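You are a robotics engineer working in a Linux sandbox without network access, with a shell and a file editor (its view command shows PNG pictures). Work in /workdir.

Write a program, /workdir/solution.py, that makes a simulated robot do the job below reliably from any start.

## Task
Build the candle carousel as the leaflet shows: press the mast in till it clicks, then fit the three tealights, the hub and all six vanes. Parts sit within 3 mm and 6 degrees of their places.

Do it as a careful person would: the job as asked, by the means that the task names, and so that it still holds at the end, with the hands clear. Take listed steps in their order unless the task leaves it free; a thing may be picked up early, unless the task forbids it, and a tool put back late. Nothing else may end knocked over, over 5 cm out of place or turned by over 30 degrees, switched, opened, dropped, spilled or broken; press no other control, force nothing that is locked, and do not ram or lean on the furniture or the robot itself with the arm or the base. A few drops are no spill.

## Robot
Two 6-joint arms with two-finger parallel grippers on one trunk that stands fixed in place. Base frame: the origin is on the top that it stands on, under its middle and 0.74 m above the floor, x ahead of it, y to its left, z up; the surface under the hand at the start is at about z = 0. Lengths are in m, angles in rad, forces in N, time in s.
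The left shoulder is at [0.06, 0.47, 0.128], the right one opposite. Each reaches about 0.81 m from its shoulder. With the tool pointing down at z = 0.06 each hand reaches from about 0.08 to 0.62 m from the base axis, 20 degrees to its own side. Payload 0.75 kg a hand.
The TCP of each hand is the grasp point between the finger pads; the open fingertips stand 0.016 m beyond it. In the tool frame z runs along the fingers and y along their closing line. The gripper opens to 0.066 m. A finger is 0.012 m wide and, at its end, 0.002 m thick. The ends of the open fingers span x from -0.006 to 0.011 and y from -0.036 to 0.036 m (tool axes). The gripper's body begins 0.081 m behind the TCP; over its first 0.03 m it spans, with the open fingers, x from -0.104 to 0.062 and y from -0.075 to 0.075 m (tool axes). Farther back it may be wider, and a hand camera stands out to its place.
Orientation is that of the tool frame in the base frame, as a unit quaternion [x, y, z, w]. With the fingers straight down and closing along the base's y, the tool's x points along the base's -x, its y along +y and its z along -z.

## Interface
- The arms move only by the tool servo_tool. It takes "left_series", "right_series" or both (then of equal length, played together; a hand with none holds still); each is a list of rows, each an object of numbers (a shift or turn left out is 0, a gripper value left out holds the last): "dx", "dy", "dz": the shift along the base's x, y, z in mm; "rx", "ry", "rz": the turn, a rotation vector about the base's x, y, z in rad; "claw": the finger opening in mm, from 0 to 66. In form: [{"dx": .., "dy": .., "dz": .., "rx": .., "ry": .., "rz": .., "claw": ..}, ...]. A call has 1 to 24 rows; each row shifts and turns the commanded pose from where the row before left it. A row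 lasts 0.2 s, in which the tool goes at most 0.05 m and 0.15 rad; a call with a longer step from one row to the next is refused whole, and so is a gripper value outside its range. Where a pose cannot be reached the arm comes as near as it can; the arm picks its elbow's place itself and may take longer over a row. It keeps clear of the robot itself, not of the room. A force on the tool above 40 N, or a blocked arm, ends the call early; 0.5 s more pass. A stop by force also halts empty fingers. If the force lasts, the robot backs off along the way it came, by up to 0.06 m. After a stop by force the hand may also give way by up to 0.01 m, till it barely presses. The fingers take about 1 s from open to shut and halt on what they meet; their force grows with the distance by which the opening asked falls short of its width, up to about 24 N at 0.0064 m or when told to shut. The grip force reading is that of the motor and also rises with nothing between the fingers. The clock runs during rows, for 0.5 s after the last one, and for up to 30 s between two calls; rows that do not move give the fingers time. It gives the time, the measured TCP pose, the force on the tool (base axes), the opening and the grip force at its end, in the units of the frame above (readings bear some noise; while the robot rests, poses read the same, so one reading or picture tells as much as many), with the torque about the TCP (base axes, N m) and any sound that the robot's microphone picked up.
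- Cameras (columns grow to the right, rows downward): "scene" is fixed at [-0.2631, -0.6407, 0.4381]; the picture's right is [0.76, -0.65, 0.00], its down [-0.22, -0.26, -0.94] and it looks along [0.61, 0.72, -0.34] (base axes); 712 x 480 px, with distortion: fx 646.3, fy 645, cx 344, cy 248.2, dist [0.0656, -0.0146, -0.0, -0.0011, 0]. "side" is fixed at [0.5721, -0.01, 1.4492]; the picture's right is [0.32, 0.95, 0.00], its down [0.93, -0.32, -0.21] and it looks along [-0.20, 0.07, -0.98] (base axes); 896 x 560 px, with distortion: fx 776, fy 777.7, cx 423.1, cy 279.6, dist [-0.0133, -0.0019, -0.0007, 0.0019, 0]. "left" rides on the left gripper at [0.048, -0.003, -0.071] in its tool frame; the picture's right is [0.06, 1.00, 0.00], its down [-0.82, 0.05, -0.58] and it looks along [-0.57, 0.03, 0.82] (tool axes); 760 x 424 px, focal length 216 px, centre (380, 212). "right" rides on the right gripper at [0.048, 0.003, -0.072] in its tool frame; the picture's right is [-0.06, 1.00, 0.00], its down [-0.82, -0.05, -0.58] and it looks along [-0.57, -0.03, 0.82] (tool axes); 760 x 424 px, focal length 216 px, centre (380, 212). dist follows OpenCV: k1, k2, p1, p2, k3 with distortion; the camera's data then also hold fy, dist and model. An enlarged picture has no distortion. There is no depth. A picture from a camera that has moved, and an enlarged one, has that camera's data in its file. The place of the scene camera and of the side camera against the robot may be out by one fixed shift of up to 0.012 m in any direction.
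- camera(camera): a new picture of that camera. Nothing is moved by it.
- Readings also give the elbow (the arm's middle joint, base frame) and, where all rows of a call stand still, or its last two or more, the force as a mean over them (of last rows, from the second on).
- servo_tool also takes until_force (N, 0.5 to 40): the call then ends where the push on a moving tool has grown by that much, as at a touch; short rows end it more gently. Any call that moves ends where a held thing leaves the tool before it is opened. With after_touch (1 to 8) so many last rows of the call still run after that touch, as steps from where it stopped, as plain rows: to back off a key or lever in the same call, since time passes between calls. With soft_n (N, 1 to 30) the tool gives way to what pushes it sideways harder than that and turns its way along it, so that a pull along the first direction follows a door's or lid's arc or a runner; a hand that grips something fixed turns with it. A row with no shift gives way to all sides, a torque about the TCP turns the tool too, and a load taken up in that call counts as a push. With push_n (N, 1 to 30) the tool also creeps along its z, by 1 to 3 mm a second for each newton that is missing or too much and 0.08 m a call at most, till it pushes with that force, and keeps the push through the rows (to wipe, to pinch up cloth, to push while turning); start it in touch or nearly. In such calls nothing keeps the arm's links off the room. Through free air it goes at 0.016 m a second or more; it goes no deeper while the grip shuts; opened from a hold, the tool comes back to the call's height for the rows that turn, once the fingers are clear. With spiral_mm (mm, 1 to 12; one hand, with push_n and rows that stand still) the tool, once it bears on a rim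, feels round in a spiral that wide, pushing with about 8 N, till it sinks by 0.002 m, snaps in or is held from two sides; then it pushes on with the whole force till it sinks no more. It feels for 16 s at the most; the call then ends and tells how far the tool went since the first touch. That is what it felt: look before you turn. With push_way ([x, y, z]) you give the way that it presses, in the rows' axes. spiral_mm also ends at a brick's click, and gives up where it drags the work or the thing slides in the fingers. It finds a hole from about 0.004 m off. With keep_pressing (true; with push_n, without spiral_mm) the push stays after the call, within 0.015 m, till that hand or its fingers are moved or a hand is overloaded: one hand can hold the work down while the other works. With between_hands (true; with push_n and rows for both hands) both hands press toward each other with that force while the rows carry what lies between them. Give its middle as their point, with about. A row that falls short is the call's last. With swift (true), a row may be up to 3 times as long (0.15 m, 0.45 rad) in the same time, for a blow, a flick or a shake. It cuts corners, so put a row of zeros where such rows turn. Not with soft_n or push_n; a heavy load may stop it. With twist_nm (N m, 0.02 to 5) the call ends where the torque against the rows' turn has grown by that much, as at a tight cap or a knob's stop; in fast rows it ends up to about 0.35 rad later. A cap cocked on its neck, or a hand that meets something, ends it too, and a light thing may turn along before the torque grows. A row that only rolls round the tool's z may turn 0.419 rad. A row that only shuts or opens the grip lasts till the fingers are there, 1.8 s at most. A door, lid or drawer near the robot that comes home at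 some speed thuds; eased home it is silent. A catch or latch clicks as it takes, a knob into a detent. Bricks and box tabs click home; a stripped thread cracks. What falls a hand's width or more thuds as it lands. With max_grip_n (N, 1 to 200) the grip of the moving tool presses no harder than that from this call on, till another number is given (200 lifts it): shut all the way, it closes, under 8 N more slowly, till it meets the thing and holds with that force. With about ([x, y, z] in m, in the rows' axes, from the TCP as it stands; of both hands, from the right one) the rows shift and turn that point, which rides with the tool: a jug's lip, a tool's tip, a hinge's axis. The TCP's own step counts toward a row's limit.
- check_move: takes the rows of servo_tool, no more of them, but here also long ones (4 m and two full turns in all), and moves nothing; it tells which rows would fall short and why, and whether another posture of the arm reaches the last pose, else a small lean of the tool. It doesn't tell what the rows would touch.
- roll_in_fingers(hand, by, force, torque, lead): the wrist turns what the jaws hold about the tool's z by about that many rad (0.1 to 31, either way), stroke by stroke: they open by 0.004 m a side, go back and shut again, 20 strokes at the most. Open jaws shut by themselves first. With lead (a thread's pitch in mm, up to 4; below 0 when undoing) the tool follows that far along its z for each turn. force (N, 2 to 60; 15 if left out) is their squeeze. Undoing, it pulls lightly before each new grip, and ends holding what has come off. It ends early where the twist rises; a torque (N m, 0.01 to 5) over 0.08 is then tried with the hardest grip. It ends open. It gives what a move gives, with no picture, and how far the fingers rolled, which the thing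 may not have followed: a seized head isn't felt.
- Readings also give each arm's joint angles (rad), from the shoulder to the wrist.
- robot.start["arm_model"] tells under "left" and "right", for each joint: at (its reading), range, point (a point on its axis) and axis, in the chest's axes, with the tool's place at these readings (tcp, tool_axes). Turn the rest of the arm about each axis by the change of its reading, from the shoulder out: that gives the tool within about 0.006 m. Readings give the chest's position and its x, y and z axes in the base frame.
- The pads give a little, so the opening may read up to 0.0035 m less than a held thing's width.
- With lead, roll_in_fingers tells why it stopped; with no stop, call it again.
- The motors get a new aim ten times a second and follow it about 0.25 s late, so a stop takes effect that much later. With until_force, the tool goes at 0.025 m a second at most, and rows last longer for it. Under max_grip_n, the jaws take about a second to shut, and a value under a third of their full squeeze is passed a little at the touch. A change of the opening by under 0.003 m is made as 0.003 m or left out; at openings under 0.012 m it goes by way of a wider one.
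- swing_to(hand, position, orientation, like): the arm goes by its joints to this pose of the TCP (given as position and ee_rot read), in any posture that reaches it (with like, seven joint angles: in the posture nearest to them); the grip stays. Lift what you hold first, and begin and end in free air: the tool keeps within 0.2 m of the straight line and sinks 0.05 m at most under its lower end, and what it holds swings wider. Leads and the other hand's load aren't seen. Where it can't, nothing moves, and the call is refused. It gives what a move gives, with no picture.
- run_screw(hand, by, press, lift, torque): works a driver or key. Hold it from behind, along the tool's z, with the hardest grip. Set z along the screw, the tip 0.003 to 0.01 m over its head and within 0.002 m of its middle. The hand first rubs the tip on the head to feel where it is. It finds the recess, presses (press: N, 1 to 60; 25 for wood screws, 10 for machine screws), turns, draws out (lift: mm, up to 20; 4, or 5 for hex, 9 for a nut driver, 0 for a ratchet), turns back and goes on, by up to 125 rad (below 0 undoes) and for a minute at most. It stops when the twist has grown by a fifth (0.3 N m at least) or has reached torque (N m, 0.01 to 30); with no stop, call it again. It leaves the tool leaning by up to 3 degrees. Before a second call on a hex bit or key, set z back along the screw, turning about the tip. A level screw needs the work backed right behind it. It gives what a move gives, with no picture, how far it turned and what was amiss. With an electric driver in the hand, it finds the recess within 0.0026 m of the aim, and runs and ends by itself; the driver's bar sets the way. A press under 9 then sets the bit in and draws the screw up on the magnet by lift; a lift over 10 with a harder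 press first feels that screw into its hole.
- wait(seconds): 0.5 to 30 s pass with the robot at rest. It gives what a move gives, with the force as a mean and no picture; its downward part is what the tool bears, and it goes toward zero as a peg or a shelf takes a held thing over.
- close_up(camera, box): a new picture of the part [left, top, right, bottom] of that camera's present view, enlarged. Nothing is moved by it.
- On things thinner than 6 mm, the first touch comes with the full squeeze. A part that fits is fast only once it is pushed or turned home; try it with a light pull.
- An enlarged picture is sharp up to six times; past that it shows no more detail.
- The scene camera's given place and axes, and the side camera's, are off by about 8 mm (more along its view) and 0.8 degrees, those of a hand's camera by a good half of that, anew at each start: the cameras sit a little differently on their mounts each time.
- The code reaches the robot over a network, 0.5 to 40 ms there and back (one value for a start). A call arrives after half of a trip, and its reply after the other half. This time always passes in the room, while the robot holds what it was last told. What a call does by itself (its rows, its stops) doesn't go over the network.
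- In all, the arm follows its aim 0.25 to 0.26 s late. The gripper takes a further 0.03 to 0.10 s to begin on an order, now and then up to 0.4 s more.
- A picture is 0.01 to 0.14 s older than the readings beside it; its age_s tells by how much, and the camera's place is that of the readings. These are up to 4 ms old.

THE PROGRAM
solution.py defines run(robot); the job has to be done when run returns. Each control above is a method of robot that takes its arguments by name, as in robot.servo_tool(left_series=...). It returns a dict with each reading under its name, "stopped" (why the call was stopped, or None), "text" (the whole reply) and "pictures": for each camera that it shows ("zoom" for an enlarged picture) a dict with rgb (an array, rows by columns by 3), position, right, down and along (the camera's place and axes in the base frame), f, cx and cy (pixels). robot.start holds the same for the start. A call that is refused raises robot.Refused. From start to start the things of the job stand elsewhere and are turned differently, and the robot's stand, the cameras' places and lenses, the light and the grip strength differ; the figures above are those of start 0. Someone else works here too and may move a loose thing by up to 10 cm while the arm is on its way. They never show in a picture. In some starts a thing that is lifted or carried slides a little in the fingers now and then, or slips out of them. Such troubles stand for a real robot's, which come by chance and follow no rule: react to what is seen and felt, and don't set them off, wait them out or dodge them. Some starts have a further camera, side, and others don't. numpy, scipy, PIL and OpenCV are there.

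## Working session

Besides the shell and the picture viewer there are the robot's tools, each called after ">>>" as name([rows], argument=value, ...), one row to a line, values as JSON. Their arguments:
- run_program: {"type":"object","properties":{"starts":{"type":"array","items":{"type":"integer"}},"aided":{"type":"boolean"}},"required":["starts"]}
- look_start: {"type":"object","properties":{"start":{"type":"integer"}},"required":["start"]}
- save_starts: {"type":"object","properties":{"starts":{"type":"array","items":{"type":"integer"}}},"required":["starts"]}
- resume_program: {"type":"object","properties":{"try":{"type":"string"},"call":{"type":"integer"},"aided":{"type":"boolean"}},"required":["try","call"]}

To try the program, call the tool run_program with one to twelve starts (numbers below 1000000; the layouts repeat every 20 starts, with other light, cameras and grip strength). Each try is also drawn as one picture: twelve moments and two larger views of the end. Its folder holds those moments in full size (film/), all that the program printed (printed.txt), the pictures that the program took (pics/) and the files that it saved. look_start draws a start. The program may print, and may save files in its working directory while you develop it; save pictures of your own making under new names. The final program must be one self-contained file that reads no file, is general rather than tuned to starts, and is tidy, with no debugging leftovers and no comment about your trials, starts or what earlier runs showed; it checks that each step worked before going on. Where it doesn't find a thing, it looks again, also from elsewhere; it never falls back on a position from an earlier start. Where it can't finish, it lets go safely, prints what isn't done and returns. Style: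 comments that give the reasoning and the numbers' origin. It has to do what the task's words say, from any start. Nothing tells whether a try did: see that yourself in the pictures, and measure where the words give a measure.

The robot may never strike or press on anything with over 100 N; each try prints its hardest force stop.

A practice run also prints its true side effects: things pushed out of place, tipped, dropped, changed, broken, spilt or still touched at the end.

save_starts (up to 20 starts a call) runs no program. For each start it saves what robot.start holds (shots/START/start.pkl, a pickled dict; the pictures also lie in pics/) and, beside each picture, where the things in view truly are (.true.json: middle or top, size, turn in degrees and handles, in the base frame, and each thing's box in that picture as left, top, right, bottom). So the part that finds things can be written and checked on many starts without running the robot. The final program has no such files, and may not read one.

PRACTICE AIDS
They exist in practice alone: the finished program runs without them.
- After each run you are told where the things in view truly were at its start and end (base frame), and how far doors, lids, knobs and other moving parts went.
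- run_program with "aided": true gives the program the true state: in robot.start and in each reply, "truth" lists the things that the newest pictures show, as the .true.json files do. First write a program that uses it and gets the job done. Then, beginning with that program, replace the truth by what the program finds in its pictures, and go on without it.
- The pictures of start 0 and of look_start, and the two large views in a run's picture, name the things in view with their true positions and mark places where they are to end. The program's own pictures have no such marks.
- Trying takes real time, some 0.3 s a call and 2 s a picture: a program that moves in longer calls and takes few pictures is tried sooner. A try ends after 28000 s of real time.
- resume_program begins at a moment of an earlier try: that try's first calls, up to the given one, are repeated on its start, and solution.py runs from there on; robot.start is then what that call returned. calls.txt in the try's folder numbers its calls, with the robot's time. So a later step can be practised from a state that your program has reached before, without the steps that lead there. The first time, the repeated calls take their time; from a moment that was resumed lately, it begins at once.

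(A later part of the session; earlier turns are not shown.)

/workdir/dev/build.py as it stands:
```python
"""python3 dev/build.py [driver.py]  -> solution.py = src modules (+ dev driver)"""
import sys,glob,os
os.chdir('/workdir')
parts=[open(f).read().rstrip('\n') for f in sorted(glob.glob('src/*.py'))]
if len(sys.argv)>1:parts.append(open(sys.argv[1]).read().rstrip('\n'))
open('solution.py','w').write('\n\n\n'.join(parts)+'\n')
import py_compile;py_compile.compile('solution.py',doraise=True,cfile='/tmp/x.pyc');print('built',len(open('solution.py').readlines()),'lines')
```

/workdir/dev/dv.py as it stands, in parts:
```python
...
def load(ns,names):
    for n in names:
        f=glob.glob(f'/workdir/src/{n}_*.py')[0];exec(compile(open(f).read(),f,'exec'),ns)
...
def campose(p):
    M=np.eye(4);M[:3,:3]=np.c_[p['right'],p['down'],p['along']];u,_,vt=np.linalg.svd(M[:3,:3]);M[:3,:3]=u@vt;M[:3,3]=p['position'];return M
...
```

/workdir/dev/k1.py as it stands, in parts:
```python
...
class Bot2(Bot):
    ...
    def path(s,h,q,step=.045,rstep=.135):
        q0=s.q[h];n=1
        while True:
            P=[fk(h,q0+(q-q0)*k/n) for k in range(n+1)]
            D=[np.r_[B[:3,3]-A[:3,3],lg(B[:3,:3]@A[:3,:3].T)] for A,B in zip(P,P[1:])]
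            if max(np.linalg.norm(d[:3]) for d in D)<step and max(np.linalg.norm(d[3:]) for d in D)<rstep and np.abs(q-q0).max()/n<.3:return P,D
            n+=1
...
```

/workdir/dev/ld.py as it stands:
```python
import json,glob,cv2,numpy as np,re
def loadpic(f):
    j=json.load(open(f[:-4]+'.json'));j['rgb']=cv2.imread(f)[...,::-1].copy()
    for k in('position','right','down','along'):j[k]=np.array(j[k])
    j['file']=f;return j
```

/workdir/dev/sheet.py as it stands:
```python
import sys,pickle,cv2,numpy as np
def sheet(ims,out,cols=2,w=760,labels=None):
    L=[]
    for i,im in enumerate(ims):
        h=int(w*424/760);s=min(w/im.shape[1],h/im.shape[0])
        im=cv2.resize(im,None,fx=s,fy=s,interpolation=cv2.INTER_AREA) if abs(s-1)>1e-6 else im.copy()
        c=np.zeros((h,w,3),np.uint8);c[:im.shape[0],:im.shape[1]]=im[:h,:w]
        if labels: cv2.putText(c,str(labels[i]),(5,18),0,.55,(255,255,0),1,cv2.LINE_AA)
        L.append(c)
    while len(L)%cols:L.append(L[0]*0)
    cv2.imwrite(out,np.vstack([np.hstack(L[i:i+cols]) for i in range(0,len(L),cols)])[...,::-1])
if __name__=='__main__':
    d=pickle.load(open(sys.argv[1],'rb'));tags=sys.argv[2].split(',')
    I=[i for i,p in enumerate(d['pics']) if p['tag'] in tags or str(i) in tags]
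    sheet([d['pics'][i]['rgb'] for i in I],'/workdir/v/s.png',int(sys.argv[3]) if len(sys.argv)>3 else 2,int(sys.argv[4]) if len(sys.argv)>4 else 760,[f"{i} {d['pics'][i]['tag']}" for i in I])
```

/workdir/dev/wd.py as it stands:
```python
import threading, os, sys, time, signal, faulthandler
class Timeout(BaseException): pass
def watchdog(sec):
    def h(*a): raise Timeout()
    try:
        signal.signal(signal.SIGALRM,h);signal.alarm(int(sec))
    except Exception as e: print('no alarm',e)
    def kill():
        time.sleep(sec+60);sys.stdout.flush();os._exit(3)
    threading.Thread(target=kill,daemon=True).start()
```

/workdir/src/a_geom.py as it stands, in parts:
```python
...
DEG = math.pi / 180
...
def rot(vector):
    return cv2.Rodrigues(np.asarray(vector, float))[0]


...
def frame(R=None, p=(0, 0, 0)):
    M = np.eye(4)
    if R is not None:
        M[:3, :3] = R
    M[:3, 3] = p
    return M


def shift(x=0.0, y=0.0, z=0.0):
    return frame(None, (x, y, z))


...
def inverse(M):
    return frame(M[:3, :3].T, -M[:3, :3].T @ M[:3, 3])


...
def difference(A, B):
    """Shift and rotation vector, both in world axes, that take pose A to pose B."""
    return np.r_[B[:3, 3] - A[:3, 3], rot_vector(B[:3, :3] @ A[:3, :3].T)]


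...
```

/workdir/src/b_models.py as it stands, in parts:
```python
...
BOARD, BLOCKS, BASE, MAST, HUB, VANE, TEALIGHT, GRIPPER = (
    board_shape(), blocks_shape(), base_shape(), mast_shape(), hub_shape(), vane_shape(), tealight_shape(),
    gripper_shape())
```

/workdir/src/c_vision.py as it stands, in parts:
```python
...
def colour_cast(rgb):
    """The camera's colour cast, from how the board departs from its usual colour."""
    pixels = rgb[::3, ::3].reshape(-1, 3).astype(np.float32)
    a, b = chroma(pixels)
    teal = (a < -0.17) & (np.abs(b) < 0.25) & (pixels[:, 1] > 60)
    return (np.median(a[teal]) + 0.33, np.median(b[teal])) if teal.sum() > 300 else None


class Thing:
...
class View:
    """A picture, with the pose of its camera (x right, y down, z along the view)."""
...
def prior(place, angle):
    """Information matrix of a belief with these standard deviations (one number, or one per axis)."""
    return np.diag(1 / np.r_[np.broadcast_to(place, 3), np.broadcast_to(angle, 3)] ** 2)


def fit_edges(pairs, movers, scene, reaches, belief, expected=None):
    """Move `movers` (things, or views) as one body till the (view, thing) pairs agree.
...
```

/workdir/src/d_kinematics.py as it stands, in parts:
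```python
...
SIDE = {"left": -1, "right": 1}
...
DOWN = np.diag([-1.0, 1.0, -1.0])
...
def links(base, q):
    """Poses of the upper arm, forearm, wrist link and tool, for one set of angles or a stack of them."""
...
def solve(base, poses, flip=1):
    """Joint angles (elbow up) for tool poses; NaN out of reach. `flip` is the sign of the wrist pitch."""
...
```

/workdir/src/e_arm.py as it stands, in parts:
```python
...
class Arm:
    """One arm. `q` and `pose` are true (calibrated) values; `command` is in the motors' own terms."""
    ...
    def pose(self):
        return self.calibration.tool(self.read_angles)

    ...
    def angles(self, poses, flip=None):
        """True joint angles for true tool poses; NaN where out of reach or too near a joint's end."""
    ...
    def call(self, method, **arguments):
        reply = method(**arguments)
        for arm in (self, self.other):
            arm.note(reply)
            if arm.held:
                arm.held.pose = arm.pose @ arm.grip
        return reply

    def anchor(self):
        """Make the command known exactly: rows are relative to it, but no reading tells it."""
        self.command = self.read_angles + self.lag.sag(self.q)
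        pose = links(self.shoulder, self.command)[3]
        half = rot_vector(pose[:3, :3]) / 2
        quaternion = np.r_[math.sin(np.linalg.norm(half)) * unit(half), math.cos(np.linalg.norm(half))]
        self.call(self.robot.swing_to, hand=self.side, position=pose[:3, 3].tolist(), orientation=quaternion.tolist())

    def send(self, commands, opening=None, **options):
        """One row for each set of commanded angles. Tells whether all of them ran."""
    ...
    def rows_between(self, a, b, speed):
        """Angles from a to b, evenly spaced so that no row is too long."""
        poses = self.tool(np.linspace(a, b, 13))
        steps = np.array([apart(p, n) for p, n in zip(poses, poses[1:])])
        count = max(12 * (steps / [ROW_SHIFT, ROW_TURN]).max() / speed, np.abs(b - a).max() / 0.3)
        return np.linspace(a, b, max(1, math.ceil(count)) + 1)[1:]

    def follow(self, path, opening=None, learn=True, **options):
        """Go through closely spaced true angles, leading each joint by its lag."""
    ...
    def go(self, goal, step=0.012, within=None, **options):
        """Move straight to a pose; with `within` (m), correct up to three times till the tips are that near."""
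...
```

```bash
cd /workdir; head -5 runs/007_start3/printed.txt | cut -c1-200; cat > dev/t17.py <<'EOF'
import pickle,numpy as np
np.set_printoptions(precision=1,suppress=True,linewidth=200)
L=pickle.load(open('runs/007_start3/log.pkl','rb'))['right']
pc=None
for t,b,g,q,c,r,d,st,n in L[2:48]:
    if pc is not None:print('%5.1f %2d'%(t,n),' | '.join('%6.1f %6.1f %6.1f %5.1f'%(1e3*(g-b)[j],1e3*(c-pc)[j],1e3*(q-b)[j],1e3*(c-r)[j]) for j in range(6)))
    pc=c
EOF
python3 dev/t17.py
```

```text
left anchor [ -0.47 -13.94 -11.86   0.48  -2.64  -0.49] [  0.   -15.81  -9.33   0.71  -0.42  -0.01] 0.8
clock: 0.8
left_position: [0.3555, 0.2184, 0.2242]
left_ee_rot: [0.002, 1.0, 0.007, -0.006]
left_contact_force: [-2.3, 2.3, -3.2]
 10.6  1   -1.5   -9.2   -6.5  -0.8 |   -4.4  -30.1   -6.7 -22.5 |   -0.4   -0.4   -0.8 -19.3 |  -10.2  -18.0   -6.2  -7.8 |  -10.8  -10.7  -20.3  -3.6 |  -10.3  -16.3  -17.3  -0.3
 11.4  1    5.0    8.4    7.5   0.1 |    2.4   25.9   -1.0   4.4 |    0.4   21.6   16.7 -14.4 |   -4.0   -3.7  -14.6   3.1 |    9.5   11.9    1.8   6.5 |    7.0    7.6    9.5  -2.2
 12.1  1   -2.5   -4.3   -0.7  -3.5 |    3.3    0.9    2.4   2.9 |  -16.3  -21.9   -9.3 -27.0 |   10.5   12.7   11.9   3.8 |    7.7    6.4    6.4   6.5 |   -2.5   -2.9   -1.2  -4.0
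 13.2  3   -1.8   -1.5   -3.7  -1.3 |    2.0    1.6   11.5  -7.0 |   58.3   70.9   38.5   5.4 |    7.8    8.3   10.4   1.7 |  -61.2  -74.2  -50.9 -16.9 |  -25.4  -24.7  -25.9  -2.9
 13.9  1    1.9    3.5    0.4   1.7 |   -9.5  -27.2   -6.6 -27.6 |   19.8   12.4   21.9  -4.1 |   -2.7   -7.2   -4.5  -1.1 |  -10.3   -6.0  -21.2  -1.6 |    0.5    2.7   -0.9   0.6
 14.6  1    1.5    1.2   -0.0   3.0 |   -2.9   -1.8   -1.6 -27.8 |   -2.1  -17.0  -10.8 -10.3 |    1.8    6.2    0.6   4.6 |   10.9   18.6   24.4  -7.4 |    1.3    1.1    4.8  -3.0
 15.5  2    8.9    8.6   10.3   1.4 |   31.1   55.0   27.6  -0.4 |  -93.8  -97.6  -83.7 -24.3 |  -34.9  -40.8  -37.0   0.7 |   66.8   73.1   57.7   7.9 |   42.1   43.8   38.1   2.7
 16.2  1   -1.4   -3.1    1.4  -3.1 |    3.5    2.3    3.5  -1.5 |  -10.0   -6.4  -11.6 -19.1 |    2.1    6.4    1.1   6.1 |    9.1    5.8   11.0   2.8 |    4.1    2.6    2.2   3.1
 16.9  1   -2.8   -2.6   -3.7  -2.1 |    0.1  -12.2   -0.3 -13.4 |    1.5   15.0    6.9 -10.9 |    1.0    0.6    3.3   3.3 |   -1.9  -11.4  -10.4   1.7 |    1.9    0.9    1.1   2.9
 18.1  3    0.8    2.4   -0.8   1.2 |    1.1   13.0    5.4  -5.8 |   60.3   62.7   53.2  -1.4 |    5.8    7.1    8.6   1.8 |  -54.6  -58.6  -49.2  -7.6 |  -21.2  -24.2  -19.1  -2.2
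 19.0  1    1.6    1.4   -0.1   2.7 |   -4.3  -26.5   -3.2 -29.2 |    7.1    3.8    9.0  -6.5 |   -2.8   -6.2   -6.9   2.5 |   -5.4   -2.9   -9.7  -0.8 |   -2.1   -1.3   -2.9  -0.5
 19.7  1    1.7    1.5    3.2   1.0 |   -1.1   -0.6   -2.1 -27.7 |   -1.9  -14.5   -7.4 -13.6 |    4.1    6.0    3.8   4.8 |    4.4   10.7    9.1   0.8 |    0.8    3.2    4.7  -2.0
 20.8  3   16.0   16.7   16.7   1.0 |  -51.4  -51.2  -48.5 -30.4 |   22.0   31.6   16.7   1.3 |   -4.5   -8.6   -5.1   1.2 |   15.0   17.4   18.0   0.2 |   30.9   33.0   31.5  -0.5
 21.5  1   -0.6   -2.3    0.9  -2.2 |   -3.0   -1.4   -3.3 -28.5 |    5.2    2.6    8.2  -4.3 |    0.6    4.2   -0.0   5.4 |   -3.1   -9.2   -5.3  -3.7 |   -0.6   -2.4    1.3  -4.2
 22.2  1   -1.5   -1.3   -0.0  -3.5 |    0.4   24.7    0.4  -4.2 |   -3.0  -14.1   -1.0 -17.4 |    0.6    0.3    2.0   3.7 |    2.3    8.4   -0.1   4.8 |   -1.9   -1.7   -2.4  -3.6
 23.3  3   -1.5   -1.3   -0.5  -4.3 |    2.8    2.8    2.6  -4.0 |   60.9   75.2   56.8   1.0 |    7.8    8.4    7.4   4.7 |  -60.1  -68.2  -54.0  -9.4 |  -22.0  -22.2  -18.2  -7.5
 24.1  1   -1.0   -0.8   -2.6  -2.5 |    0.2  -12.2    1.2 -17.5 |    4.1    2.2    9.3  -6.1 |    0.3    0.2    2.9   2.0 |   -6.1   -3.5   -8.8  -4.1 |   -3.8   -2.0   -8.4  -1.1
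 24.8  1    1.6    3.0    0.1   0.4 |   -1.1  -12.3   -2.8 -27.0 |   -5.2  -15.5   -2.4 -19.2 |   -2.6   -4.8   -6.7   4.0 |    2.7    8.8    3.6   1.1 |    4.7    4.1    3.3  -0.3
 26.1  4  -24.1  -26.3  -20.7  -5.2 |   19.3   42.5   18.8  -3.2 |  -95.0  -93.6  -92.0 -20.7 |   38.7   39.8   36.0   7.9 |   51.1   51.4   49.0   3.6 |  -25.1  -28.3  -24.6  -4.0
 26.8  1   -3.4   -2.3   -4.1  -3.4 |    0.6    0.4    3.8  -6.7 |   -3.0   -1.9   -7.9 -14.7 |    2.7    1.7    1.0   8.5 |    2.1    1.3    5.3  -0.5 |   -0.6   -0.3   -2.7  -1.7
 27.6  1    0.7    2.5   -1.9   1.0 |   -3.2  -25.7   -1.7 -30.7 |    4.9   15.9    2.0  -0.8 |    1.7    0.8    6.8   2.4 |   -3.2   -9.0   -5.3  -4.1 |    2.1    3.2    3.7  -2.1
 31.5 16 -115.5 -117.8 -115.2  -1.6 | -229.8 -223.1 -231.9 -21.9 |  609.2  609.3  607.0   1.6 | -361.9 -365.3 -357.5  -5.4 |   21.1   30.6   23.8   2.7 | 1963.1 1964.3 1957.6   4.6
 32.2  1    5.1    7.3    6.4  -0.8 |   18.5   42.7   23.6  -2.8 |   -6.2  -20.2   -5.3 -13.3 |  -25.7  -25.9  -29.0  -2.3 |   -4.7  -11.9   -6.1  -3.1 |   14.5   14.4   22.9  -4.0
 32.9  1   -1.3   -2.8   -1.6  -2.0 |   -5.1  -27.1   -3.6 -26.3 |   -0.9   -0.6   -5.2  -8.7 |    3.3    5.0    4.5  -1.7 |    1.4    8.0    6.9  -2.0 |   -8.5   -6.9  -11.9   1.0
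 33.6  1    0.3    2.1   -0.6   0.8 |   -1.6   -0.7   -7.0 -20.1 |    4.3   15.8    8.0  -0.9 |   -1.2   -3.6   -6.0   0.7 |   -5.5   -9.4   -7.3  -4.0 |    3.4    3.6    6.0  -1.4
 34.8  3    1.0    0.8   -0.9   2.5 |   32.8   53.1   34.8  -1.7 |   36.4   38.7   38.2  -0.3 |    4.2    4.0    1.1   3.7 |  -65.6  -66.6  -68.8  -1.8 |   -0.9   -1.4    0.3  -3.0
 35.5  1    1.9    1.7    1.3   2.9 |   -2.0  -24.7   -4.1 -22.3 |   -1.8  -14.5   -0.9 -13.9 |    3.1    1.7    2.2   3.2 |    3.2    8.3    5.2   1.3 |   -1.2   -1.0   -4.1   0.0
 36.2  1    0.6    0.4    0.6   2.6 |    2.2   24.4    0.9   1.2 |   -0.9   -0.4   -2.3 -12.0 |    0.9    0.4    4.4  -0.9 |   -1.9   -7.3    1.6  -7.6 |    2.8    3.6   -1.3   4.9
 37.3  3   -5.7   -7.7   -4.6  -0.4 |  -55.3  -78.9  -56.0 -21.8 |  -13.1  -14.2   -9.2 -17.1 |   30.1   32.5   29.8   1.8 |   57.5   64.5   51.2   5.6 |  -18.1  -20.3  -14.1  -1.3
 38.0  1   -1.1   -0.7    0.1  -1.2 |    0.7   23.9    4.7  -2.6 |   -3.9   -2.0   -4.0 -15.1 |    0.3    0.1    3.6  -1.6 |    6.3    3.6    7.6   1.7 |   -4.0   -2.4   -1.2  -2.5
 38.7  1   -1.1   -0.9   -1.5  -0.6 |   -4.0  -25.0   -6.1 -21.4 |    0.1    6.8    0.6  -8.9 |   -3.3   -4.2   -1.4  -4.4 |   -1.3   -7.2   -2.6  -2.9 |   -2.8   -1.2   -1.0  -2.7
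 39.8  3    0.4    1.3    0.6   0.2 |   29.5   51.1   32.7  -3.0 |   40.3   47.9   37.9   1.2 |   -1.5   -0.4   -4.4  -0.5 |  -66.9  -67.6  -66.8  -3.8 |   -2.7   -1.6   -6.9   2.5
 40.5  1   -0.2    0.0   -1.0   1.1 |   -3.2  -24.6   -8.3 -19.4 |    2.5    1.5    5.4  -2.8 |    2.9    4.4    2.6   1.4 |   -0.1    3.2   -1.0   0.4 |    4.2    4.3    3.6   3.3
 41.2  1    0.8    1.1   -0.4   2.6 |    5.1   24.8    4.1   1.3 |   -2.9  -14.9    0.7 -18.4 |    0.3    0.1    1.9  -0.4 |    0.9    3.3   -0.6   4.3 |    0.6    0.3   -1.2   4.8
 42.6  4    2.3    2.0   -0.1   4.7 |  -48.5  -71.3  -45.7 -24.3 |  -32.2  -31.2  -39.2 -10.4 |   -7.6   -9.6   -3.1  -6.8 |   45.0   44.2   48.6  -0.1 |  -17.3  -19.8  -16.5   1.5
 43.3  1    2.3    2.1    2.2   4.7 |   -2.8   -1.4   -4.4 -21.3 |    7.0   17.3    5.0   1.9 |   -4.5   -2.4   -8.2  -1.0 |   -3.5   -8.6   -5.4  -3.3 |   -0.8   -0.5   -0.4   1.4
 44.0  1    0.2   -1.0    0.5   3.2 |    1.5   23.4    3.5  -1.4 |    1.9    0.9    3.8  -1.0 |    3.7    4.6    5.8  -2.2 |    1.9    7.2   -0.7   4.6 |   -0.5   -0.2    2.6  -1.4
 45.1  3   -0.4    0.0   -0.0   3.2 |   24.9   25.9   27.3  -2.9 |   40.0   41.4   39.4   1.0 |   -1.9   -3.5   -4.6  -1.1 |  -66.1  -73.0  -63.1  -5.3 |   -3.5   -3.3   -2.8  -1.9
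 45.8  1   -0.3   -1.1    1.0   1.1 |   -2.4  -23.8   -3.5 -23.1 |    0.6    0.3    3.5  -2.3 |    2.7    4.1    0.6   2.4 |   -3.0   -1.7   -6.0  -1.0 |   -0.7   -0.4    0.7  -3.0
 46.5  1   -1.3   -1.1    0.3  -0.3 |    1.1   22.9    1.9  -2.1 |   -2.9  -14.5   -0.0 -16.8 |    2.1    1.8   -0.2   4.5 |    3.0    7.6    0.1   6.4 |   -1.4   -1.2    0.4  -4.7
 47.6  3  -15.1  -14.9  -14.1  -1.2 |   41.3   40.9   38.8   0.0 | -117.9 -116.8 -112.2 -21.4 |   11.2   11.0   14.6   0.8 |  140.7  140.5  135.4  11.5 |  -26.7  -26.5  -28.8  -2.4
 48.3  1   -1.1   -0.9    0.5  -2.5 |    2.6    1.9    5.7  -3.8 |   -5.8   -4.5  -10.7 -15.2 |   -3.4   -5.4   -5.2   0.7 |    5.3    4.1   12.5   3.2 |    2.1    3.9    1.1   0.4
 49.0  1   -1.6   -1.3   -1.3  -2.6 |   -3.1  -23.9   -2.6 -25.1 |    4.9   15.9    0.1   0.5 |    1.8    3.5    2.8   1.4 |   -7.1   -9.9   -3.3  -3.4 |    0.9    0.5   -0.9   1.8
 53.4 19  273.9  276.2  275.1  -1.5 |  322.7  339.9  321.3  -6.5 | -417.6 -432.6 -415.1 -17.0 |  400.2  405.2  400.5   6.0 |  353.1  362.5  350.3   8.7 | -2233.3 -2236.2 -2224.9  -9.5
 54.3  2   -1.8   -4.0   -2.5  -3.1 |   42.7   42.0   36.3  -0.8 |  -70.6  -70.6  -61.7 -26.0 |  -16.1  -18.7  -12.8   0.1 |   50.0   50.0   43.2  15.5 |    1.1    3.6   -5.2  -0.7
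```

```bash
cd /workdir; cat > dev/x_ctrl2.py <<'EOF'
import sys,time,pickle; sys.path.insert(0,'/workdir/dev')
from wd import *
np.set_printoptions(precision=2,suppress=True,linewidth=170)
def run(robot):
    watchdog(400);A={h:Arm(robot,h) for h in SIDE};A['left'].other=A['right'];A['right'].other=A['left'];L=[]
    try:
        a=A['right'];a.anchor();a.go(frame(DOWN,a.pose[:3,3]*[1,1,0]+[0,0,.27]),.04)
        M=frame(rot(X*.3)@rot(Z*.5)@DOWN,[.3,-.12,.15])
        a.follow(a.rows_between(a.q,a.angles(M),1));c0=a.command.copy()
        def rec(tag):
            p=robot.camera(camera='right')['pictures']['right'] if tag=='p' else None
            L.append((tag,a.reply['clock'],a.command-c0,a.read_angles-c0,np.array(a.reply['right_joint angles'])[[0,1,3,4,5,6]]-c0,a.reply['right_contact_force'],a.read_pose,p))
        def step(d,waits):
            a.send(np.array([a.command+d]));rec('m')
            for w in range(waits):a.call(robot.wait,seconds=.5);rec('w')
        u=np.array([1,1,-1,1,1,1])
        for w in range(3):a.call(robot.wait,seconds=.5);rec('w')
        step(u*.03,3)
        for k in range(10):step(u*.001,1)
        for k in range(14):step(-u*.0025,1)
        step(u*.03,4);step(-u*.03,4);step(np.array([0,0,.06,0,-.06,0]),4);step(-np.array([0,0,.06,0,-.06,0]),4)
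        for j in range(6):
            for s in(1,-1):step(np.eye(6)[j]*s*.03,2);rec('p')
    finally: pickle.dump(L,open('log.pkl','wb'))
EOF
python3 dev/build.py dev/x_ctrl2.py
```

```text
built 964 lines
```

>>> run_program(starts=[3])

```text
start 3: the program ran to its end; ended at 103 s after 126 calls; force stops 0; side effects: none; picture: runs/008_start3/film.png
truly, at the start (base frame, m): red heart tealight middle [0.15, 0.007, 0.012], turned 154.0 degrees; red heart tealight middle [0.232, 0.376, 0.021], turned 94.0 degrees; red heart tealight middle [0.231, 0.086, 0.021], turned 177.0 degrees; fan hub middle [0.391, 0.353, 0.026], turned 135.0 degrees; petal vane middle [0.186, 0.153, 0.01], turned 77.0 degrees; petal vane middle [0.347, -0.116, 0.019], turned 81.0 degrees; petal vane middle [0.504, -0.011, 0.019], turned -104.0 degrees; petal vane middle [0.235, -0.368, 0.014], turned -161.0 degrees; petal vane middle [0.344, -0.326, 0.019], turned -108.0 degrees; petal vane middle [0.467, -0.297, 0.018], turned -151.0 degrees; brass mast middle [0.443, 0.18, 0.088], turned -90.0 degrees; carousel base middle [0.363, 0.03, 0.019], turned -90.0 degrees; teal work board middle [0.373, 0.03, 0.014], turned -90.0 degrees; candle carousel leaflet middle [0.642, 0.046, 0.133], turned -89.0 degrees
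truly, at the end (base frame, m): red heart tealight middle [0.15, 0.007, 0.012], turned 154.0 degrees; red heart tealight middle [0.232, 0.376, 0.021], turned 94.0 degrees; red heart tealight middle [0.231, 0.086, 0.021], turned 177.0 degrees; fan hub middle [0.391, 0.353, 0.026], turned 135.0 degrees; petal vane middle [0.186, 0.153, 0.01], turned 77.0 degrees; petal vane middle [0.347, -0.116, 0.019], turned 81.0 degrees; petal vane middle [0.504, -0.011, 0.019], turned -104.0 degrees; petal vane middle [0.235, -0.368, 0.014], turned -161.0 degrees; petal vane middle [0.344, -0.326, 0.019], turned -108.0 degrees; petal vane middle [0.467, -0.297, 0.018], turned -151.0 degrees; brass mast middle [0.443, 0.18, 0.088], turned -90.0 degrees; carousel base middle [0.363, 0.03, 0.019], turned -90.0 degrees; teal work board middle [0.373, 0.03, 0.014], turned -90.0 degrees; candle carousel leaflet middle [0.642, 0.046, 0.133], turned -89.0 degrees
```

```bash
cd /workdir; cat > dev/t17.py <<'EOF'
import pickle,numpy as np
L=pickle.load(open('runs/008_start3/log.pkl','rb'))
for tag,t,c,q,j,f,M,p in L:
    if tag!='p':print(tag,'%5.1f'%t,'|'.join('%5.1f %5.1f %3.0f'%(1e3*c[k],1e3*q[k],1e3*j[k]) for k in range(6)))
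EOF
python3 dev/t17.py
```

```text
w   4.2   0.0  -0.6  -1|  0.0  27.7  30|  0.0   3.5   0|  0.0  -0.7  -1|  0.0   2.2   3|  0.0  -1.7   0
w   5.2   0.0  -0.4  -1|  0.0  27.1  30|  0.0   4.3   2|  0.0  -0.9  -1|  0.0   1.7   3|  0.0   0.3   0
w   6.2   0.0  -0.6  -1|  0.0  26.8  30|  0.0   4.6   2|  0.0  -0.8  -1|  0.0   1.7   3|  0.0   0.1   0
m   6.9  30.0  27.8  27| 30.0  34.9  37|-30.0 -15.7 -17| 30.0  25.3  27| 30.0  29.4  29| 30.0  29.3  26
w   7.9  30.0  28.2  27| 30.0  35.3  37|-30.0 -16.6 -17| 30.0  25.2  27| 30.0  29.8  29| 30.0  29.7  28
w   8.9  30.0  28.1  27| 30.0  35.7  37|-30.0 -17.5 -19| 30.0  25.1  27| 30.0  30.2  29| 30.0  29.8  28
w   9.9  30.0  27.5  29| 30.0  35.2  37|-30.0 -16.8 -19| 30.0  27.2  27| 30.0  29.1  29| 30.0  28.3  28
m  10.6  31.0  27.4  29| 31.0  35.6  37|-31.0 -17.6 -19| 31.0  27.1  27| 31.0  29.6  29| 31.0  28.4  28
w  11.6  31.0  27.9  29| 31.0  35.2  37|-31.0 -17.1 -19| 31.0  27.0  27| 31.0  29.3  29| 31.0  28.8  28
m  12.3  32.0  30.2  31| 32.0  36.1  37|-32.0 -18.9 -21| 32.0  26.4  27| 32.0  29.7  29| 32.0  31.5  31
w  13.3  32.0  30.3  31| 32.0  36.3  37|-32.0 -19.2 -21| 32.0  26.4  27| 32.0  29.7  29| 32.0  31.7  31
m  14.1  33.0  32.3  32| 33.0  36.4  37|-33.0 -19.1 -21| 33.0  27.1  27| 33.0  30.4  29| 33.0  35.4  33
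w  15.1  33.0  32.4  32| 33.0  36.6  39|-33.0 -19.6 -21| 33.0  27.0  27| 33.0  30.7  29| 33.0  35.7  33
m  15.8  34.0  32.5  32| 34.0  36.4  39|-34.0 -19.6 -21| 34.0  31.9  32| 34.0  30.4  29| 34.0  33.9  33
w  16.8  34.0  32.5  32| 34.0  36.5  39|-34.0 -19.4 -21| 34.0  31.9  32| 34.0  30.1  29| 34.0  33.8  33
m  17.5  35.0  32.5  32| 35.0  36.5  39|-35.0 -19.4 -21| 35.0  31.9  32| 35.0  30.1  31| 35.0  33.8  33
w  18.5  35.0  32.6  32| 35.0  36.7  39|-35.0 -19.7 -21| 35.0  31.9  32| 35.0  30.2  31| 35.0  34.0  33
m  19.2  36.0  35.4  36| 36.0  36.7  39|-36.0 -18.9 -21| 36.0  31.4  32| 36.0  28.8  31| 36.0  36.7  35
w  20.2  36.0  35.6  36| 36.0  36.8  39|-36.0 -19.5 -23| 36.0  31.3  32| 36.0  29.1  31| 36.0  37.0  35
m  20.9  37.0  35.4  36| 37.0  42.0  44|-37.0 -24.5 -26| 37.0  32.0  32| 37.0  37.7  38| 37.0  40.1  38
w  21.9  37.0  35.5  36| 37.0  42.5  44|-37.0 -25.9 -28| 37.0  31.9  32| 37.0  38.5  40| 37.0  40.4  38
m  22.6  38.0  35.5  36| 38.0  42.5  44|-38.0 -25.9 -28| 38.0  31.9  32| 38.0  38.5  40| 38.0  40.4  38
w  23.6  38.0  35.8  36| 38.0  42.9  44|-38.0 -26.8 -28| 38.0  31.7  32| 38.0  38.9  40| 38.0  40.9  38
m  24.3  39.0  38.6  38| 39.0  43.0  44|-39.0 -26.3 -28| 39.0  31.4  32| 39.0  37.9  40| 39.0  41.6  42
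w  25.3  39.0  38.7  38| 39.0  43.3  44|-39.0 -26.6 -30| 39.0  31.4  32| 39.0  37.9  40| 39.0  41.8  42
m  26.0  40.0  38.9  38| 40.0  42.4  46|-40.0 -26.0 -30| 40.0  36.0  37| 40.0  37.3  40| 40.0  42.2  42
w  27.0  40.0  38.6  38| 40.0  43.4  46|-40.0 -27.3 -30| 40.0  37.3  37| 40.0  39.4  40| 40.0  41.8  42
m  27.8  37.5  38.5  38| 37.5  44.7  46|-37.5 -29.1 -30| 37.5  38.4  39| 37.5  41.5  40| 37.5  41.6  40
w  28.8  37.5  38.3  38| 37.5  44.5  46|-37.5 -28.5 -30| 37.5  38.5  39| 37.5  41.2  40| 37.5  41.3  40
m  29.5  35.0  39.3  38| 35.0  44.4  46|-35.0 -28.0 -30| 35.0  31.7  34| 35.0  35.0  35| 35.0  43.9  40
w  30.5  35.0  39.1  38| 35.0  44.3  46|-35.0 -27.2 -28| 35.0  31.8  34| 35.0  34.4  35| 35.0  43.5  40
m  31.2  32.5  36.4  36| 32.5  44.1  46|-32.5 -27.0 -28| 32.5  32.4  34| 32.5  35.0  35| 32.5  40.6  38
w  32.2  32.5  36.4  36| 32.5  44.2  46|-32.5 -26.7 -28| 32.5  32.4  34| 32.5  34.7  35| 32.5  40.5  38
m  32.9  30.0  33.9  34| 30.0  43.2  46|-30.0 -25.4 -28| 30.0  28.7  30| 30.0  32.7  35| 30.0  39.1  37
w  33.9  30.0  34.6  34| 30.0  43.6  46|-30.0 -26.3 -28| 30.0  26.7  29| 30.0  34.2  35| 30.0  40.7  37
m  34.6  27.5  31.0  31| 27.5  44.0  46|-27.5 -25.8 -28| 27.5  27.5  29| 27.5  34.1  35| 27.5  36.8  33
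w  35.6  27.5  31.1  31| 27.5  43.6  46|-27.5 -25.0 -28| 27.5  27.6  29| 27.5  33.7  33| 27.5  36.7  33
m  36.3  25.0  29.5  31| 25.0  42.7  46|-25.0 -23.7 -26| 25.0  23.8  25| 25.0  31.8  33| 25.0  34.2  33
w  37.3  25.0  29.3  29| 25.0  42.5  46|-25.0 -23.2 -26| 25.0  23.9  25| 25.0  31.4  33| 25.0  33.9  33
m  38.0  22.5  25.5  27| 22.5  43.7  46|-22.5 -19.1 -21| 22.5  26.0  25| 22.5  24.5  24| 22.5  27.9  28
w  39.0  22.5  25.1  27| 22.5  43.6  44|-22.5 -19.0 -21| 22.5  26.1  25| 22.5  24.6  24| 22.5  27.6  28
m  39.7  20.0  21.3  22| 20.0  43.9  44|-20.0 -16.3 -17| 20.0  24.8  25| 20.0  22.4  21| 20.0  19.2  21
w  40.7  20.0  22.0  22| 20.0  42.7  44|-20.0 -14.3 -16| 20.0  23.1  25| 20.0  19.7  21| 20.0  22.5  21
m  41.5  17.5  20.9  20| 17.5  39.0  42|-17.5  -7.2 -10| 17.5  19.0  18| 17.5  13.1  14| 17.5  17.4  19
w  42.5  17.5  21.1  20| 17.5  39.3  41|-17.5  -8.0 -10| 17.5  17.0  18| 17.5  14.6  14| 17.5  18.6  19
m  43.2  15.0  18.9  18| 15.0  39.1  41|-15.0  -8.1  -9| 15.0  15.8  18| 15.0  13.5  14| 15.0  19.2  17
w  44.2  15.0  18.4  18| 15.0  38.7  41|-15.0  -7.9  -9| 15.0  15.9  18| 15.0  13.9  14| 15.0  18.7  16
m  44.9  12.5  13.8  13| 12.5  38.6  41|-12.5  -7.4  -9| 12.5  17.2  18| 12.5  14.3  14| 12.5  13.1  12
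w  45.9  12.5  13.6  13| 12.5  38.3  39|-12.5  -7.0  -9| 12.5  17.3  18| 12.5  14.3  14| 12.5  12.9  12
m  46.6  10.0  13.3  13| 10.0  36.4  37|-10.0  -6.5  -7| 10.0  10.0  11| 10.0  13.0  12| 10.0  13.3  12
w  47.6  10.0  12.4  13| 10.0  36.1  37|-10.0  -6.0  -7| 10.0  10.2  11| 10.0  13.1  12| 10.0  12.3  10
m  48.3   7.5   9.0  10|  7.5  34.4  37| -7.5  -3.1  -7|  7.5  11.8  11|  7.5   9.8  12|  7.5   7.9   9
w  49.3   7.5   8.9  10|  7.5  34.2  37| -7.5  -2.7  -7|  7.5  11.9  11|  7.5   9.8  12|  7.5   7.7   9
m  50.0   5.0   8.3   8|  5.0  31.8  34| -5.0  -2.0  -3|  5.0   2.8   4|  5.0   9.8   8|  5.0   8.7   7
w  51.0   5.0   8.1   8|  5.0  31.6  34| -5.0  -1.7  -2|  5.0   2.8   2|  5.0   9.8   8|  5.0   8.5   7
m  51.7  35.0  35.0  34| 35.0  39.4  41|-35.0 -20.0 -21| 35.0  30.5  30| 35.0  33.0  33| 35.0  35.0  35
w  52.7  35.0  34.8  34| 35.0  39.7  42|-35.0 -20.3 -23| 35.0  33.4  32| 35.0  33.4  35| 35.0  35.7  35
w  53.7  35.0  34.8  36| 35.0  40.0  42|-35.0 -21.1 -24| 35.0  33.4  32| 35.0  33.9  35| 35.0  35.8  35
w  54.7  35.0  34.7  36| 35.0  40.4  42|-35.0 -22.0 -24| 35.0  33.4  32| 35.0  34.3  35| 35.0  35.9  35
w  55.7  35.0  34.6  36| 35.0  41.1  42|-35.0 -23.6 -24| 35.0  33.3  32| 35.0  35.2  35| 35.0  36.1  35
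m  56.6   5.0   4.4   4|  5.0  32.8  34| -5.0  -4.4  -5|  5.0   6.1   8|  5.0  12.6  10|  5.0   6.5   5
w  57.6   5.0   5.2   4|  5.0  29.6  32| -5.0  -1.3  -3|  5.0   0.5   2|  5.0   8.6   8|  5.0   9.0   5
w  58.6   5.0   5.0   4|  5.0  29.2  32| -5.0  -0.8  -2|  5.0   1.0   2|  5.0   8.6   8|  5.0   6.1   5
w  59.6   5.0   5.1   4|  5.0  28.8  30| -5.0  -0.2  -2|  5.0   1.0   2|  5.0   8.4   8|  5.0   6.1   5
w  60.6   5.0   5.1   4|  5.0  28.7  30| -5.0  -0.5  -2|  5.0   1.0   2|  5.0   8.7   8|  5.0   6.2   5
m  61.4   5.0   5.5   4|  5.0  28.0  30| 55.0  60.4  58|  5.0   0.5   4|-55.0 -52.7 -51|  5.0   7.1   3
w  62.4   5.0   4.8   4|  5.0  27.9  30| 55.0  62.0  61|  5.0   0.9   4|-55.0 -54.0 -54|  5.0   6.0   3
w  63.4   5.0   4.8   4|  5.0  27.9  28| 55.0  62.0  61|  5.0   0.9   4|-55.0 -54.0 -54|  5.0   6.0   3
w  64.4   5.0   3.3   4|  5.0  28.0  28| 55.0  62.1  63|  5.0   4.6   4|-55.0 -53.0 -54|  5.0   1.0   3
w  65.4   5.0   3.3   4|  5.0  27.5  28| 55.0  62.5  63|  5.0   4.6   4|-55.0 -52.8 -54|  5.0   1.1   3
m  66.1   5.0   4.4   4|  5.0  25.1  27| -5.0  19.7  18|  5.0   1.7   1|  5.0  -4.9  -6|  5.0   6.6   7
w  67.1   5.0   5.1   4|  5.0  24.2  27| -5.0  17.1  14|  5.0  -0.1   1|  5.0  -3.4  -2|  5.0   8.5   7
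w  68.1   5.0   5.3   4|  5.0  24.2  27| -5.0  16.1  14|  5.0  -0.2   1|  5.0  -2.4  -2|  5.0   8.9   7
w  69.1   5.0   5.3   4|  5.0  24.4  25| -5.0  15.0  14|  5.0  -0.3   1|  5.0  -1.6  -2|  5.0   9.1   7
w  70.1   5.0   5.9   4|  5.0  22.8  25| -5.0  16.3  14|  5.0  -1.7   1|  5.0  -3.0  -2|  5.0  10.2   7
m  70.9  35.0  38.0  38|  5.0  22.4  25| -5.0  16.1  14|  5.0  -2.5  -1|  5.0  -1.3   0|  5.0  15.8  14
w  71.9  35.0  38.1  38|  5.0  22.2  23| -5.0  15.3  14|  5.0  -2.2  -1|  5.0  -0.3   0|  5.0  13.5  12
w  72.9  35.0  37.1  38|  5.0  21.6  23| -5.0  15.8  14|  5.0  -0.1  -1|  5.0  -1.0   0|  5.0  11.6  12
m  73.7   5.0   4.7   4|  5.0  21.0  23| -5.0  15.8  12|  5.0   6.9   8|  5.0  -0.2   1|  5.0   3.8   2
w  74.7   5.0   4.2   4|  5.0  21.3  23| -5.0  14.5  12|  5.0   5.8   6|  5.0   3.7   3|  5.0   4.7   2
w  75.7   5.0   4.0   4|  5.0  19.8  23| -5.0  16.0  12|  5.0   7.1   6|  5.0   1.2   3|  5.0   1.2   2
m  76.4   5.0   4.6   4| 35.0  35.0  37| -5.0  14.2  11|  5.0   2.6   4|  5.0   2.8   5|  5.0   3.0   3
w  77.4   5.0   4.1   4| 35.0  36.1  39| -5.0  13.7  11|  5.0   3.8   4|  5.0   3.7   5|  5.0   3.9   3
w  78.4   5.0   4.1   4| 35.0  36.4  39| -5.0  12.9  11|  5.0   3.7   4|  5.0   4.2   5|  5.0   4.0   3
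m  79.2   5.0   4.1   4|  5.0  25.4  28| -5.0  12.1  11|  5.0   0.3   1|  5.0   5.1   5|  5.0   6.6   5
w  80.2   5.0   3.5   4|  5.0  24.8  27| -5.0  12.3  11|  5.0   2.3   2|  5.0   4.7   5|  5.0   5.2   5
w  81.2   5.0   4.5   4|  5.0  24.0  27| -5.0  13.8  11|  5.0   1.0   2|  5.0   2.1   5|  5.0   6.4   5
m  81.9   5.0   4.1   4|  5.0  22.8  27| 25.0  35.0  32|  5.0   2.8   4|  5.0   1.2   5|  5.0   5.6   5
w  82.9   5.0   3.7   4|  5.0  24.6  27| 25.0  32.6  32|  5.0   3.2   4|  5.0   6.3   5|  5.0   5.7   5
w  83.9   5.0   3.7   4|  5.0  24.2  25| 25.0  33.2  33|  5.0   3.2   4|  5.0   6.2   5|  5.0   5.7   5
m  84.6   5.0   4.4   4|  5.0  23.5  25| -5.0  12.3  11|  5.0   3.7   4|  5.0   4.4   5|  5.0   7.7   7
w  85.6   5.0   4.1   4|  5.0  23.5  25| -5.0  12.1  11|  5.0   4.5   4|  5.0   2.0   1|  5.0   6.9   7
w  86.6   5.0   4.1   4|  5.0  23.8  25| -5.0  11.0  11|  5.0   4.4   4|  5.0   2.8   1|  5.0   7.0   7
m  87.3   5.0   5.5   4|  5.0  21.9  25| -5.0  12.9  11| 35.0  31.8  32|  5.0   0.1   3|  5.0   5.1   2
w  88.3   5.0   5.2   4|  5.0  23.1  25| -5.0  10.2   9| 35.0  32.8  34|  5.0   3.3   3|  5.0   5.0   2
w  89.3   5.0   4.1   4|  5.0  22.6  23| -5.0   9.5   9| 35.0  32.9  34|  5.0   4.8   3|  5.0   4.2   2
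m  90.1   5.0   4.9   4|  5.0  22.9  23| -5.0   9.2   9|  5.0  11.3  13|  5.0   4.0   3|  5.0   3.2   2
w  91.1   5.0   5.1   4|  5.0  22.3  23| -5.0   9.8   9|  5.0  10.1  11|  5.0   2.3   3|  5.0   3.7   2
w  92.1   5.0   5.1   4|  5.0  22.2  23| -5.0   9.5   9|  5.0  10.0  11|  5.0   2.6   3|  5.0   3.7   2
m  92.8   5.0   4.1   6|  5.0  21.1  23| -5.0  10.5   7|  5.0   2.4   1| 35.0  26.3  28|  5.0   4.8   5
w  93.8   5.0   5.4   6|  5.0  21.0  23| -5.0   9.6   7|  5.0   0.0   1| 35.0  27.8  29|  5.0   9.2   9
w  94.8   5.0   5.6   6|  5.0  21.1  23| -5.0   8.8   7|  5.0  -0.1   1| 35.0  28.5  29|  5.0   9.6   9
m  95.5   5.0   6.3   6|  5.0  20.4  23| -5.0   7.1   4|  5.0   1.2   2|  5.0  13.9  15|  5.0   6.1   5
w  96.5   5.0   6.3   6|  5.0  21.0  23| -5.0   5.2   4|  5.0   1.1   2|  5.0  15.1  15|  5.0   6.3   5
w  97.5   5.0   6.0   6|  5.0  21.5  23| -5.0   3.9   4|  5.0   1.0   2|  5.0  16.0  15|  5.0   6.3   5
m  98.3   5.0   5.3   6|  5.0  20.5  23| -5.0   5.1   2|  5.0   4.6   4|  5.0   7.1   8| 35.0  30.2  30
w  99.3   5.0   6.1   6|  5.0  19.7  23| -5.0   6.2   4|  5.0   3.2   4|  5.0   5.0   7| 35.0  31.3  30
w 100.3   5.0   6.1   6|  5.0  19.7  22| -5.0   5.9   4|  5.0   3.2   4|  5.0   5.3   7| 35.0  31.4  30
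m 101.0   5.0   5.8   6|  5.0  20.1  22| -5.0   5.4   4|  5.0   4.2   6|  5.0   5.8   7|  5.0  12.1  10
w 102.0   5.0   5.5   6|  5.0  20.2  22| -5.0   4.9   4|  5.0   4.9   6|  5.0   6.6   5|  5.0   7.3   5
w 103.0   5.0   5.5   6|  5.0  20.2  22| -5.0   4.9   4|  5.0   4.9   6|  5.0   6.6   5|  5.0   7.3   5
```

```bash
cd /workdir; cat > dev/dv2.py <<'EOF'
"""load all src modules (or up to a letter) into the caller's namespace"""
import sys,glob,pickle,time,json
sys.path.insert(0,'/workdir/dev')
from dv import *
for f in sorted(glob.glob('/workdir/src/*.py')):exec(compile(open(f).read(),f,'exec'),globals())
G=globals()
def save(ims,cols=2,w=760,labels=None,name='a'): sheet(ims,f'/workdir/v/{name}.png',cols,w,labels)
EOF
cat > dev/t18.py <<'EOF'
from dv2 import *
L=[l for l in pickle.load(open('runs/008_start3/log.pkl','rb')) if l[0]=='p']
sc=[Thing('b',BOARD,shift(.373,.03)),Thing('k',BLOCKS,shift(.373,.03)),Thing('base',BASE,shift(.363,.03,.009))]
B=shift(.06,-.47,.128);mount=frame(rot(np.array([-26.87,-28.55,90.21])*DEG),[.0476,.003,-.0713])
E={k:[] for k in('tcp','cam','joint','tcp+joint','all')};off=None
for tag,t,c,q,j,f,M,p in L:
    v=View(p,campose(p),colour_cast(p['rgb']))
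    if off is None:fit_edges([(v,t) for t in sc[::2]],[v],sc,(30,30,20,10),prior(.01,.05))
    else:v.pose=v.pose@off
    r=fit_edges([(v,t) for t in sc],[v],sc,(5,3,2,2,1,1),prior(.02,.1));off=inverse(campose(p))@v.pose
    qt=solve(B,M);qj=qt-q+j;qc=solve(B,campose(p)@inverse(mount))
    print(round(r.share,2),(qt-qj)*1e3,(qc-qj)*1e3)
    for k,qq in zip(E,(qt,qc,qj,(qt+qj)/2,(qt+qj+qc)/3)):E[k].append(difference(links(B,qq)[3]@mount,v.pose))
for k in E:print(k,np.std(E[k],0)*1e3)
EOF
python3 dev/t18.py
```

```text
0.68 [-0.778 -1.037  1.637  1.105 -1.541 -0.522] [-0.039 -0.607  1.128 -1.038 -1.571  0.933]
0.68 [ 0.106 -2.883  3.8    1.288 -2.283 -0.941] [ 1.229 -1.231  1.326 -0.454 -1.012  1.859]
0.69 [ 0.193 -2.258  1.706 -0.067 -1.296  0.848] [ 0.548 -1.216 -0.808 -0.542 -0.214  0.638]
0.69 [ 0.586 -2.695  2.62  -0.783 -3.372  1.207] [ 1.076 -2.07   0.178 -1.127 -1.059  1.261]
0.67 [-0.153 -0.525 -0.027 -0.557  0.707  0.56 ] [ 0.73  -0.619  0.586 -0.693 -1.809  0.937]
0.69 [ 0.191 -0.874 -0.158  0.617  1.272 -0.154] [ 1.027 -1.568  0.657 -0.384 -0.574  1.187]
0.68 [ 0.23  -0.083  0.274 -0.894  1.266  1.988] [ 1.372 -0.059  1.223 -0.973 -1.226  1.602]
0.68 [ 1.198 -0.508  0.368 -0.789 -0.89   1.577] [ 1.026 -0.066 -0.078 -0.413 -1.316  1.046]
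0.69 [-0.291 -1.584  1.661 -0.914 -1.025  0.422] [ 0.057 -2.075  2.041 -0.097 -1.353  0.252]
0.68 [ 0.142 -1.225 -0.281 -0.79   0.483  1.09 ] [ 0.502 -1.557  0.052 -1.188 -0.916  2.14 ]
0.68 [ 0.262 -2.028  1.744 -0.613 -2.23   1.194] [ 0.253 -1.471  1.313  0.356 -2.056  0.4  ]
0.68 [-0.338 -1.437  0.732 -0.931  1.06   2.087] [ 0.553 -1.917  1.155 -1.291 -0.876  2.041]
tcp [0.187 0.114 0.169 0.858 1.011 0.694]
cam [0.161 0.118 0.113 0.563 0.586 0.491]
joint [0.162 0.108 0.272 0.678 0.664 0.754]
tcp+joint [0.154 0.069 0.209 0.562 0.715 0.659]
all [0.144 0.066 0.144 0.503 0.64  0.567]
```

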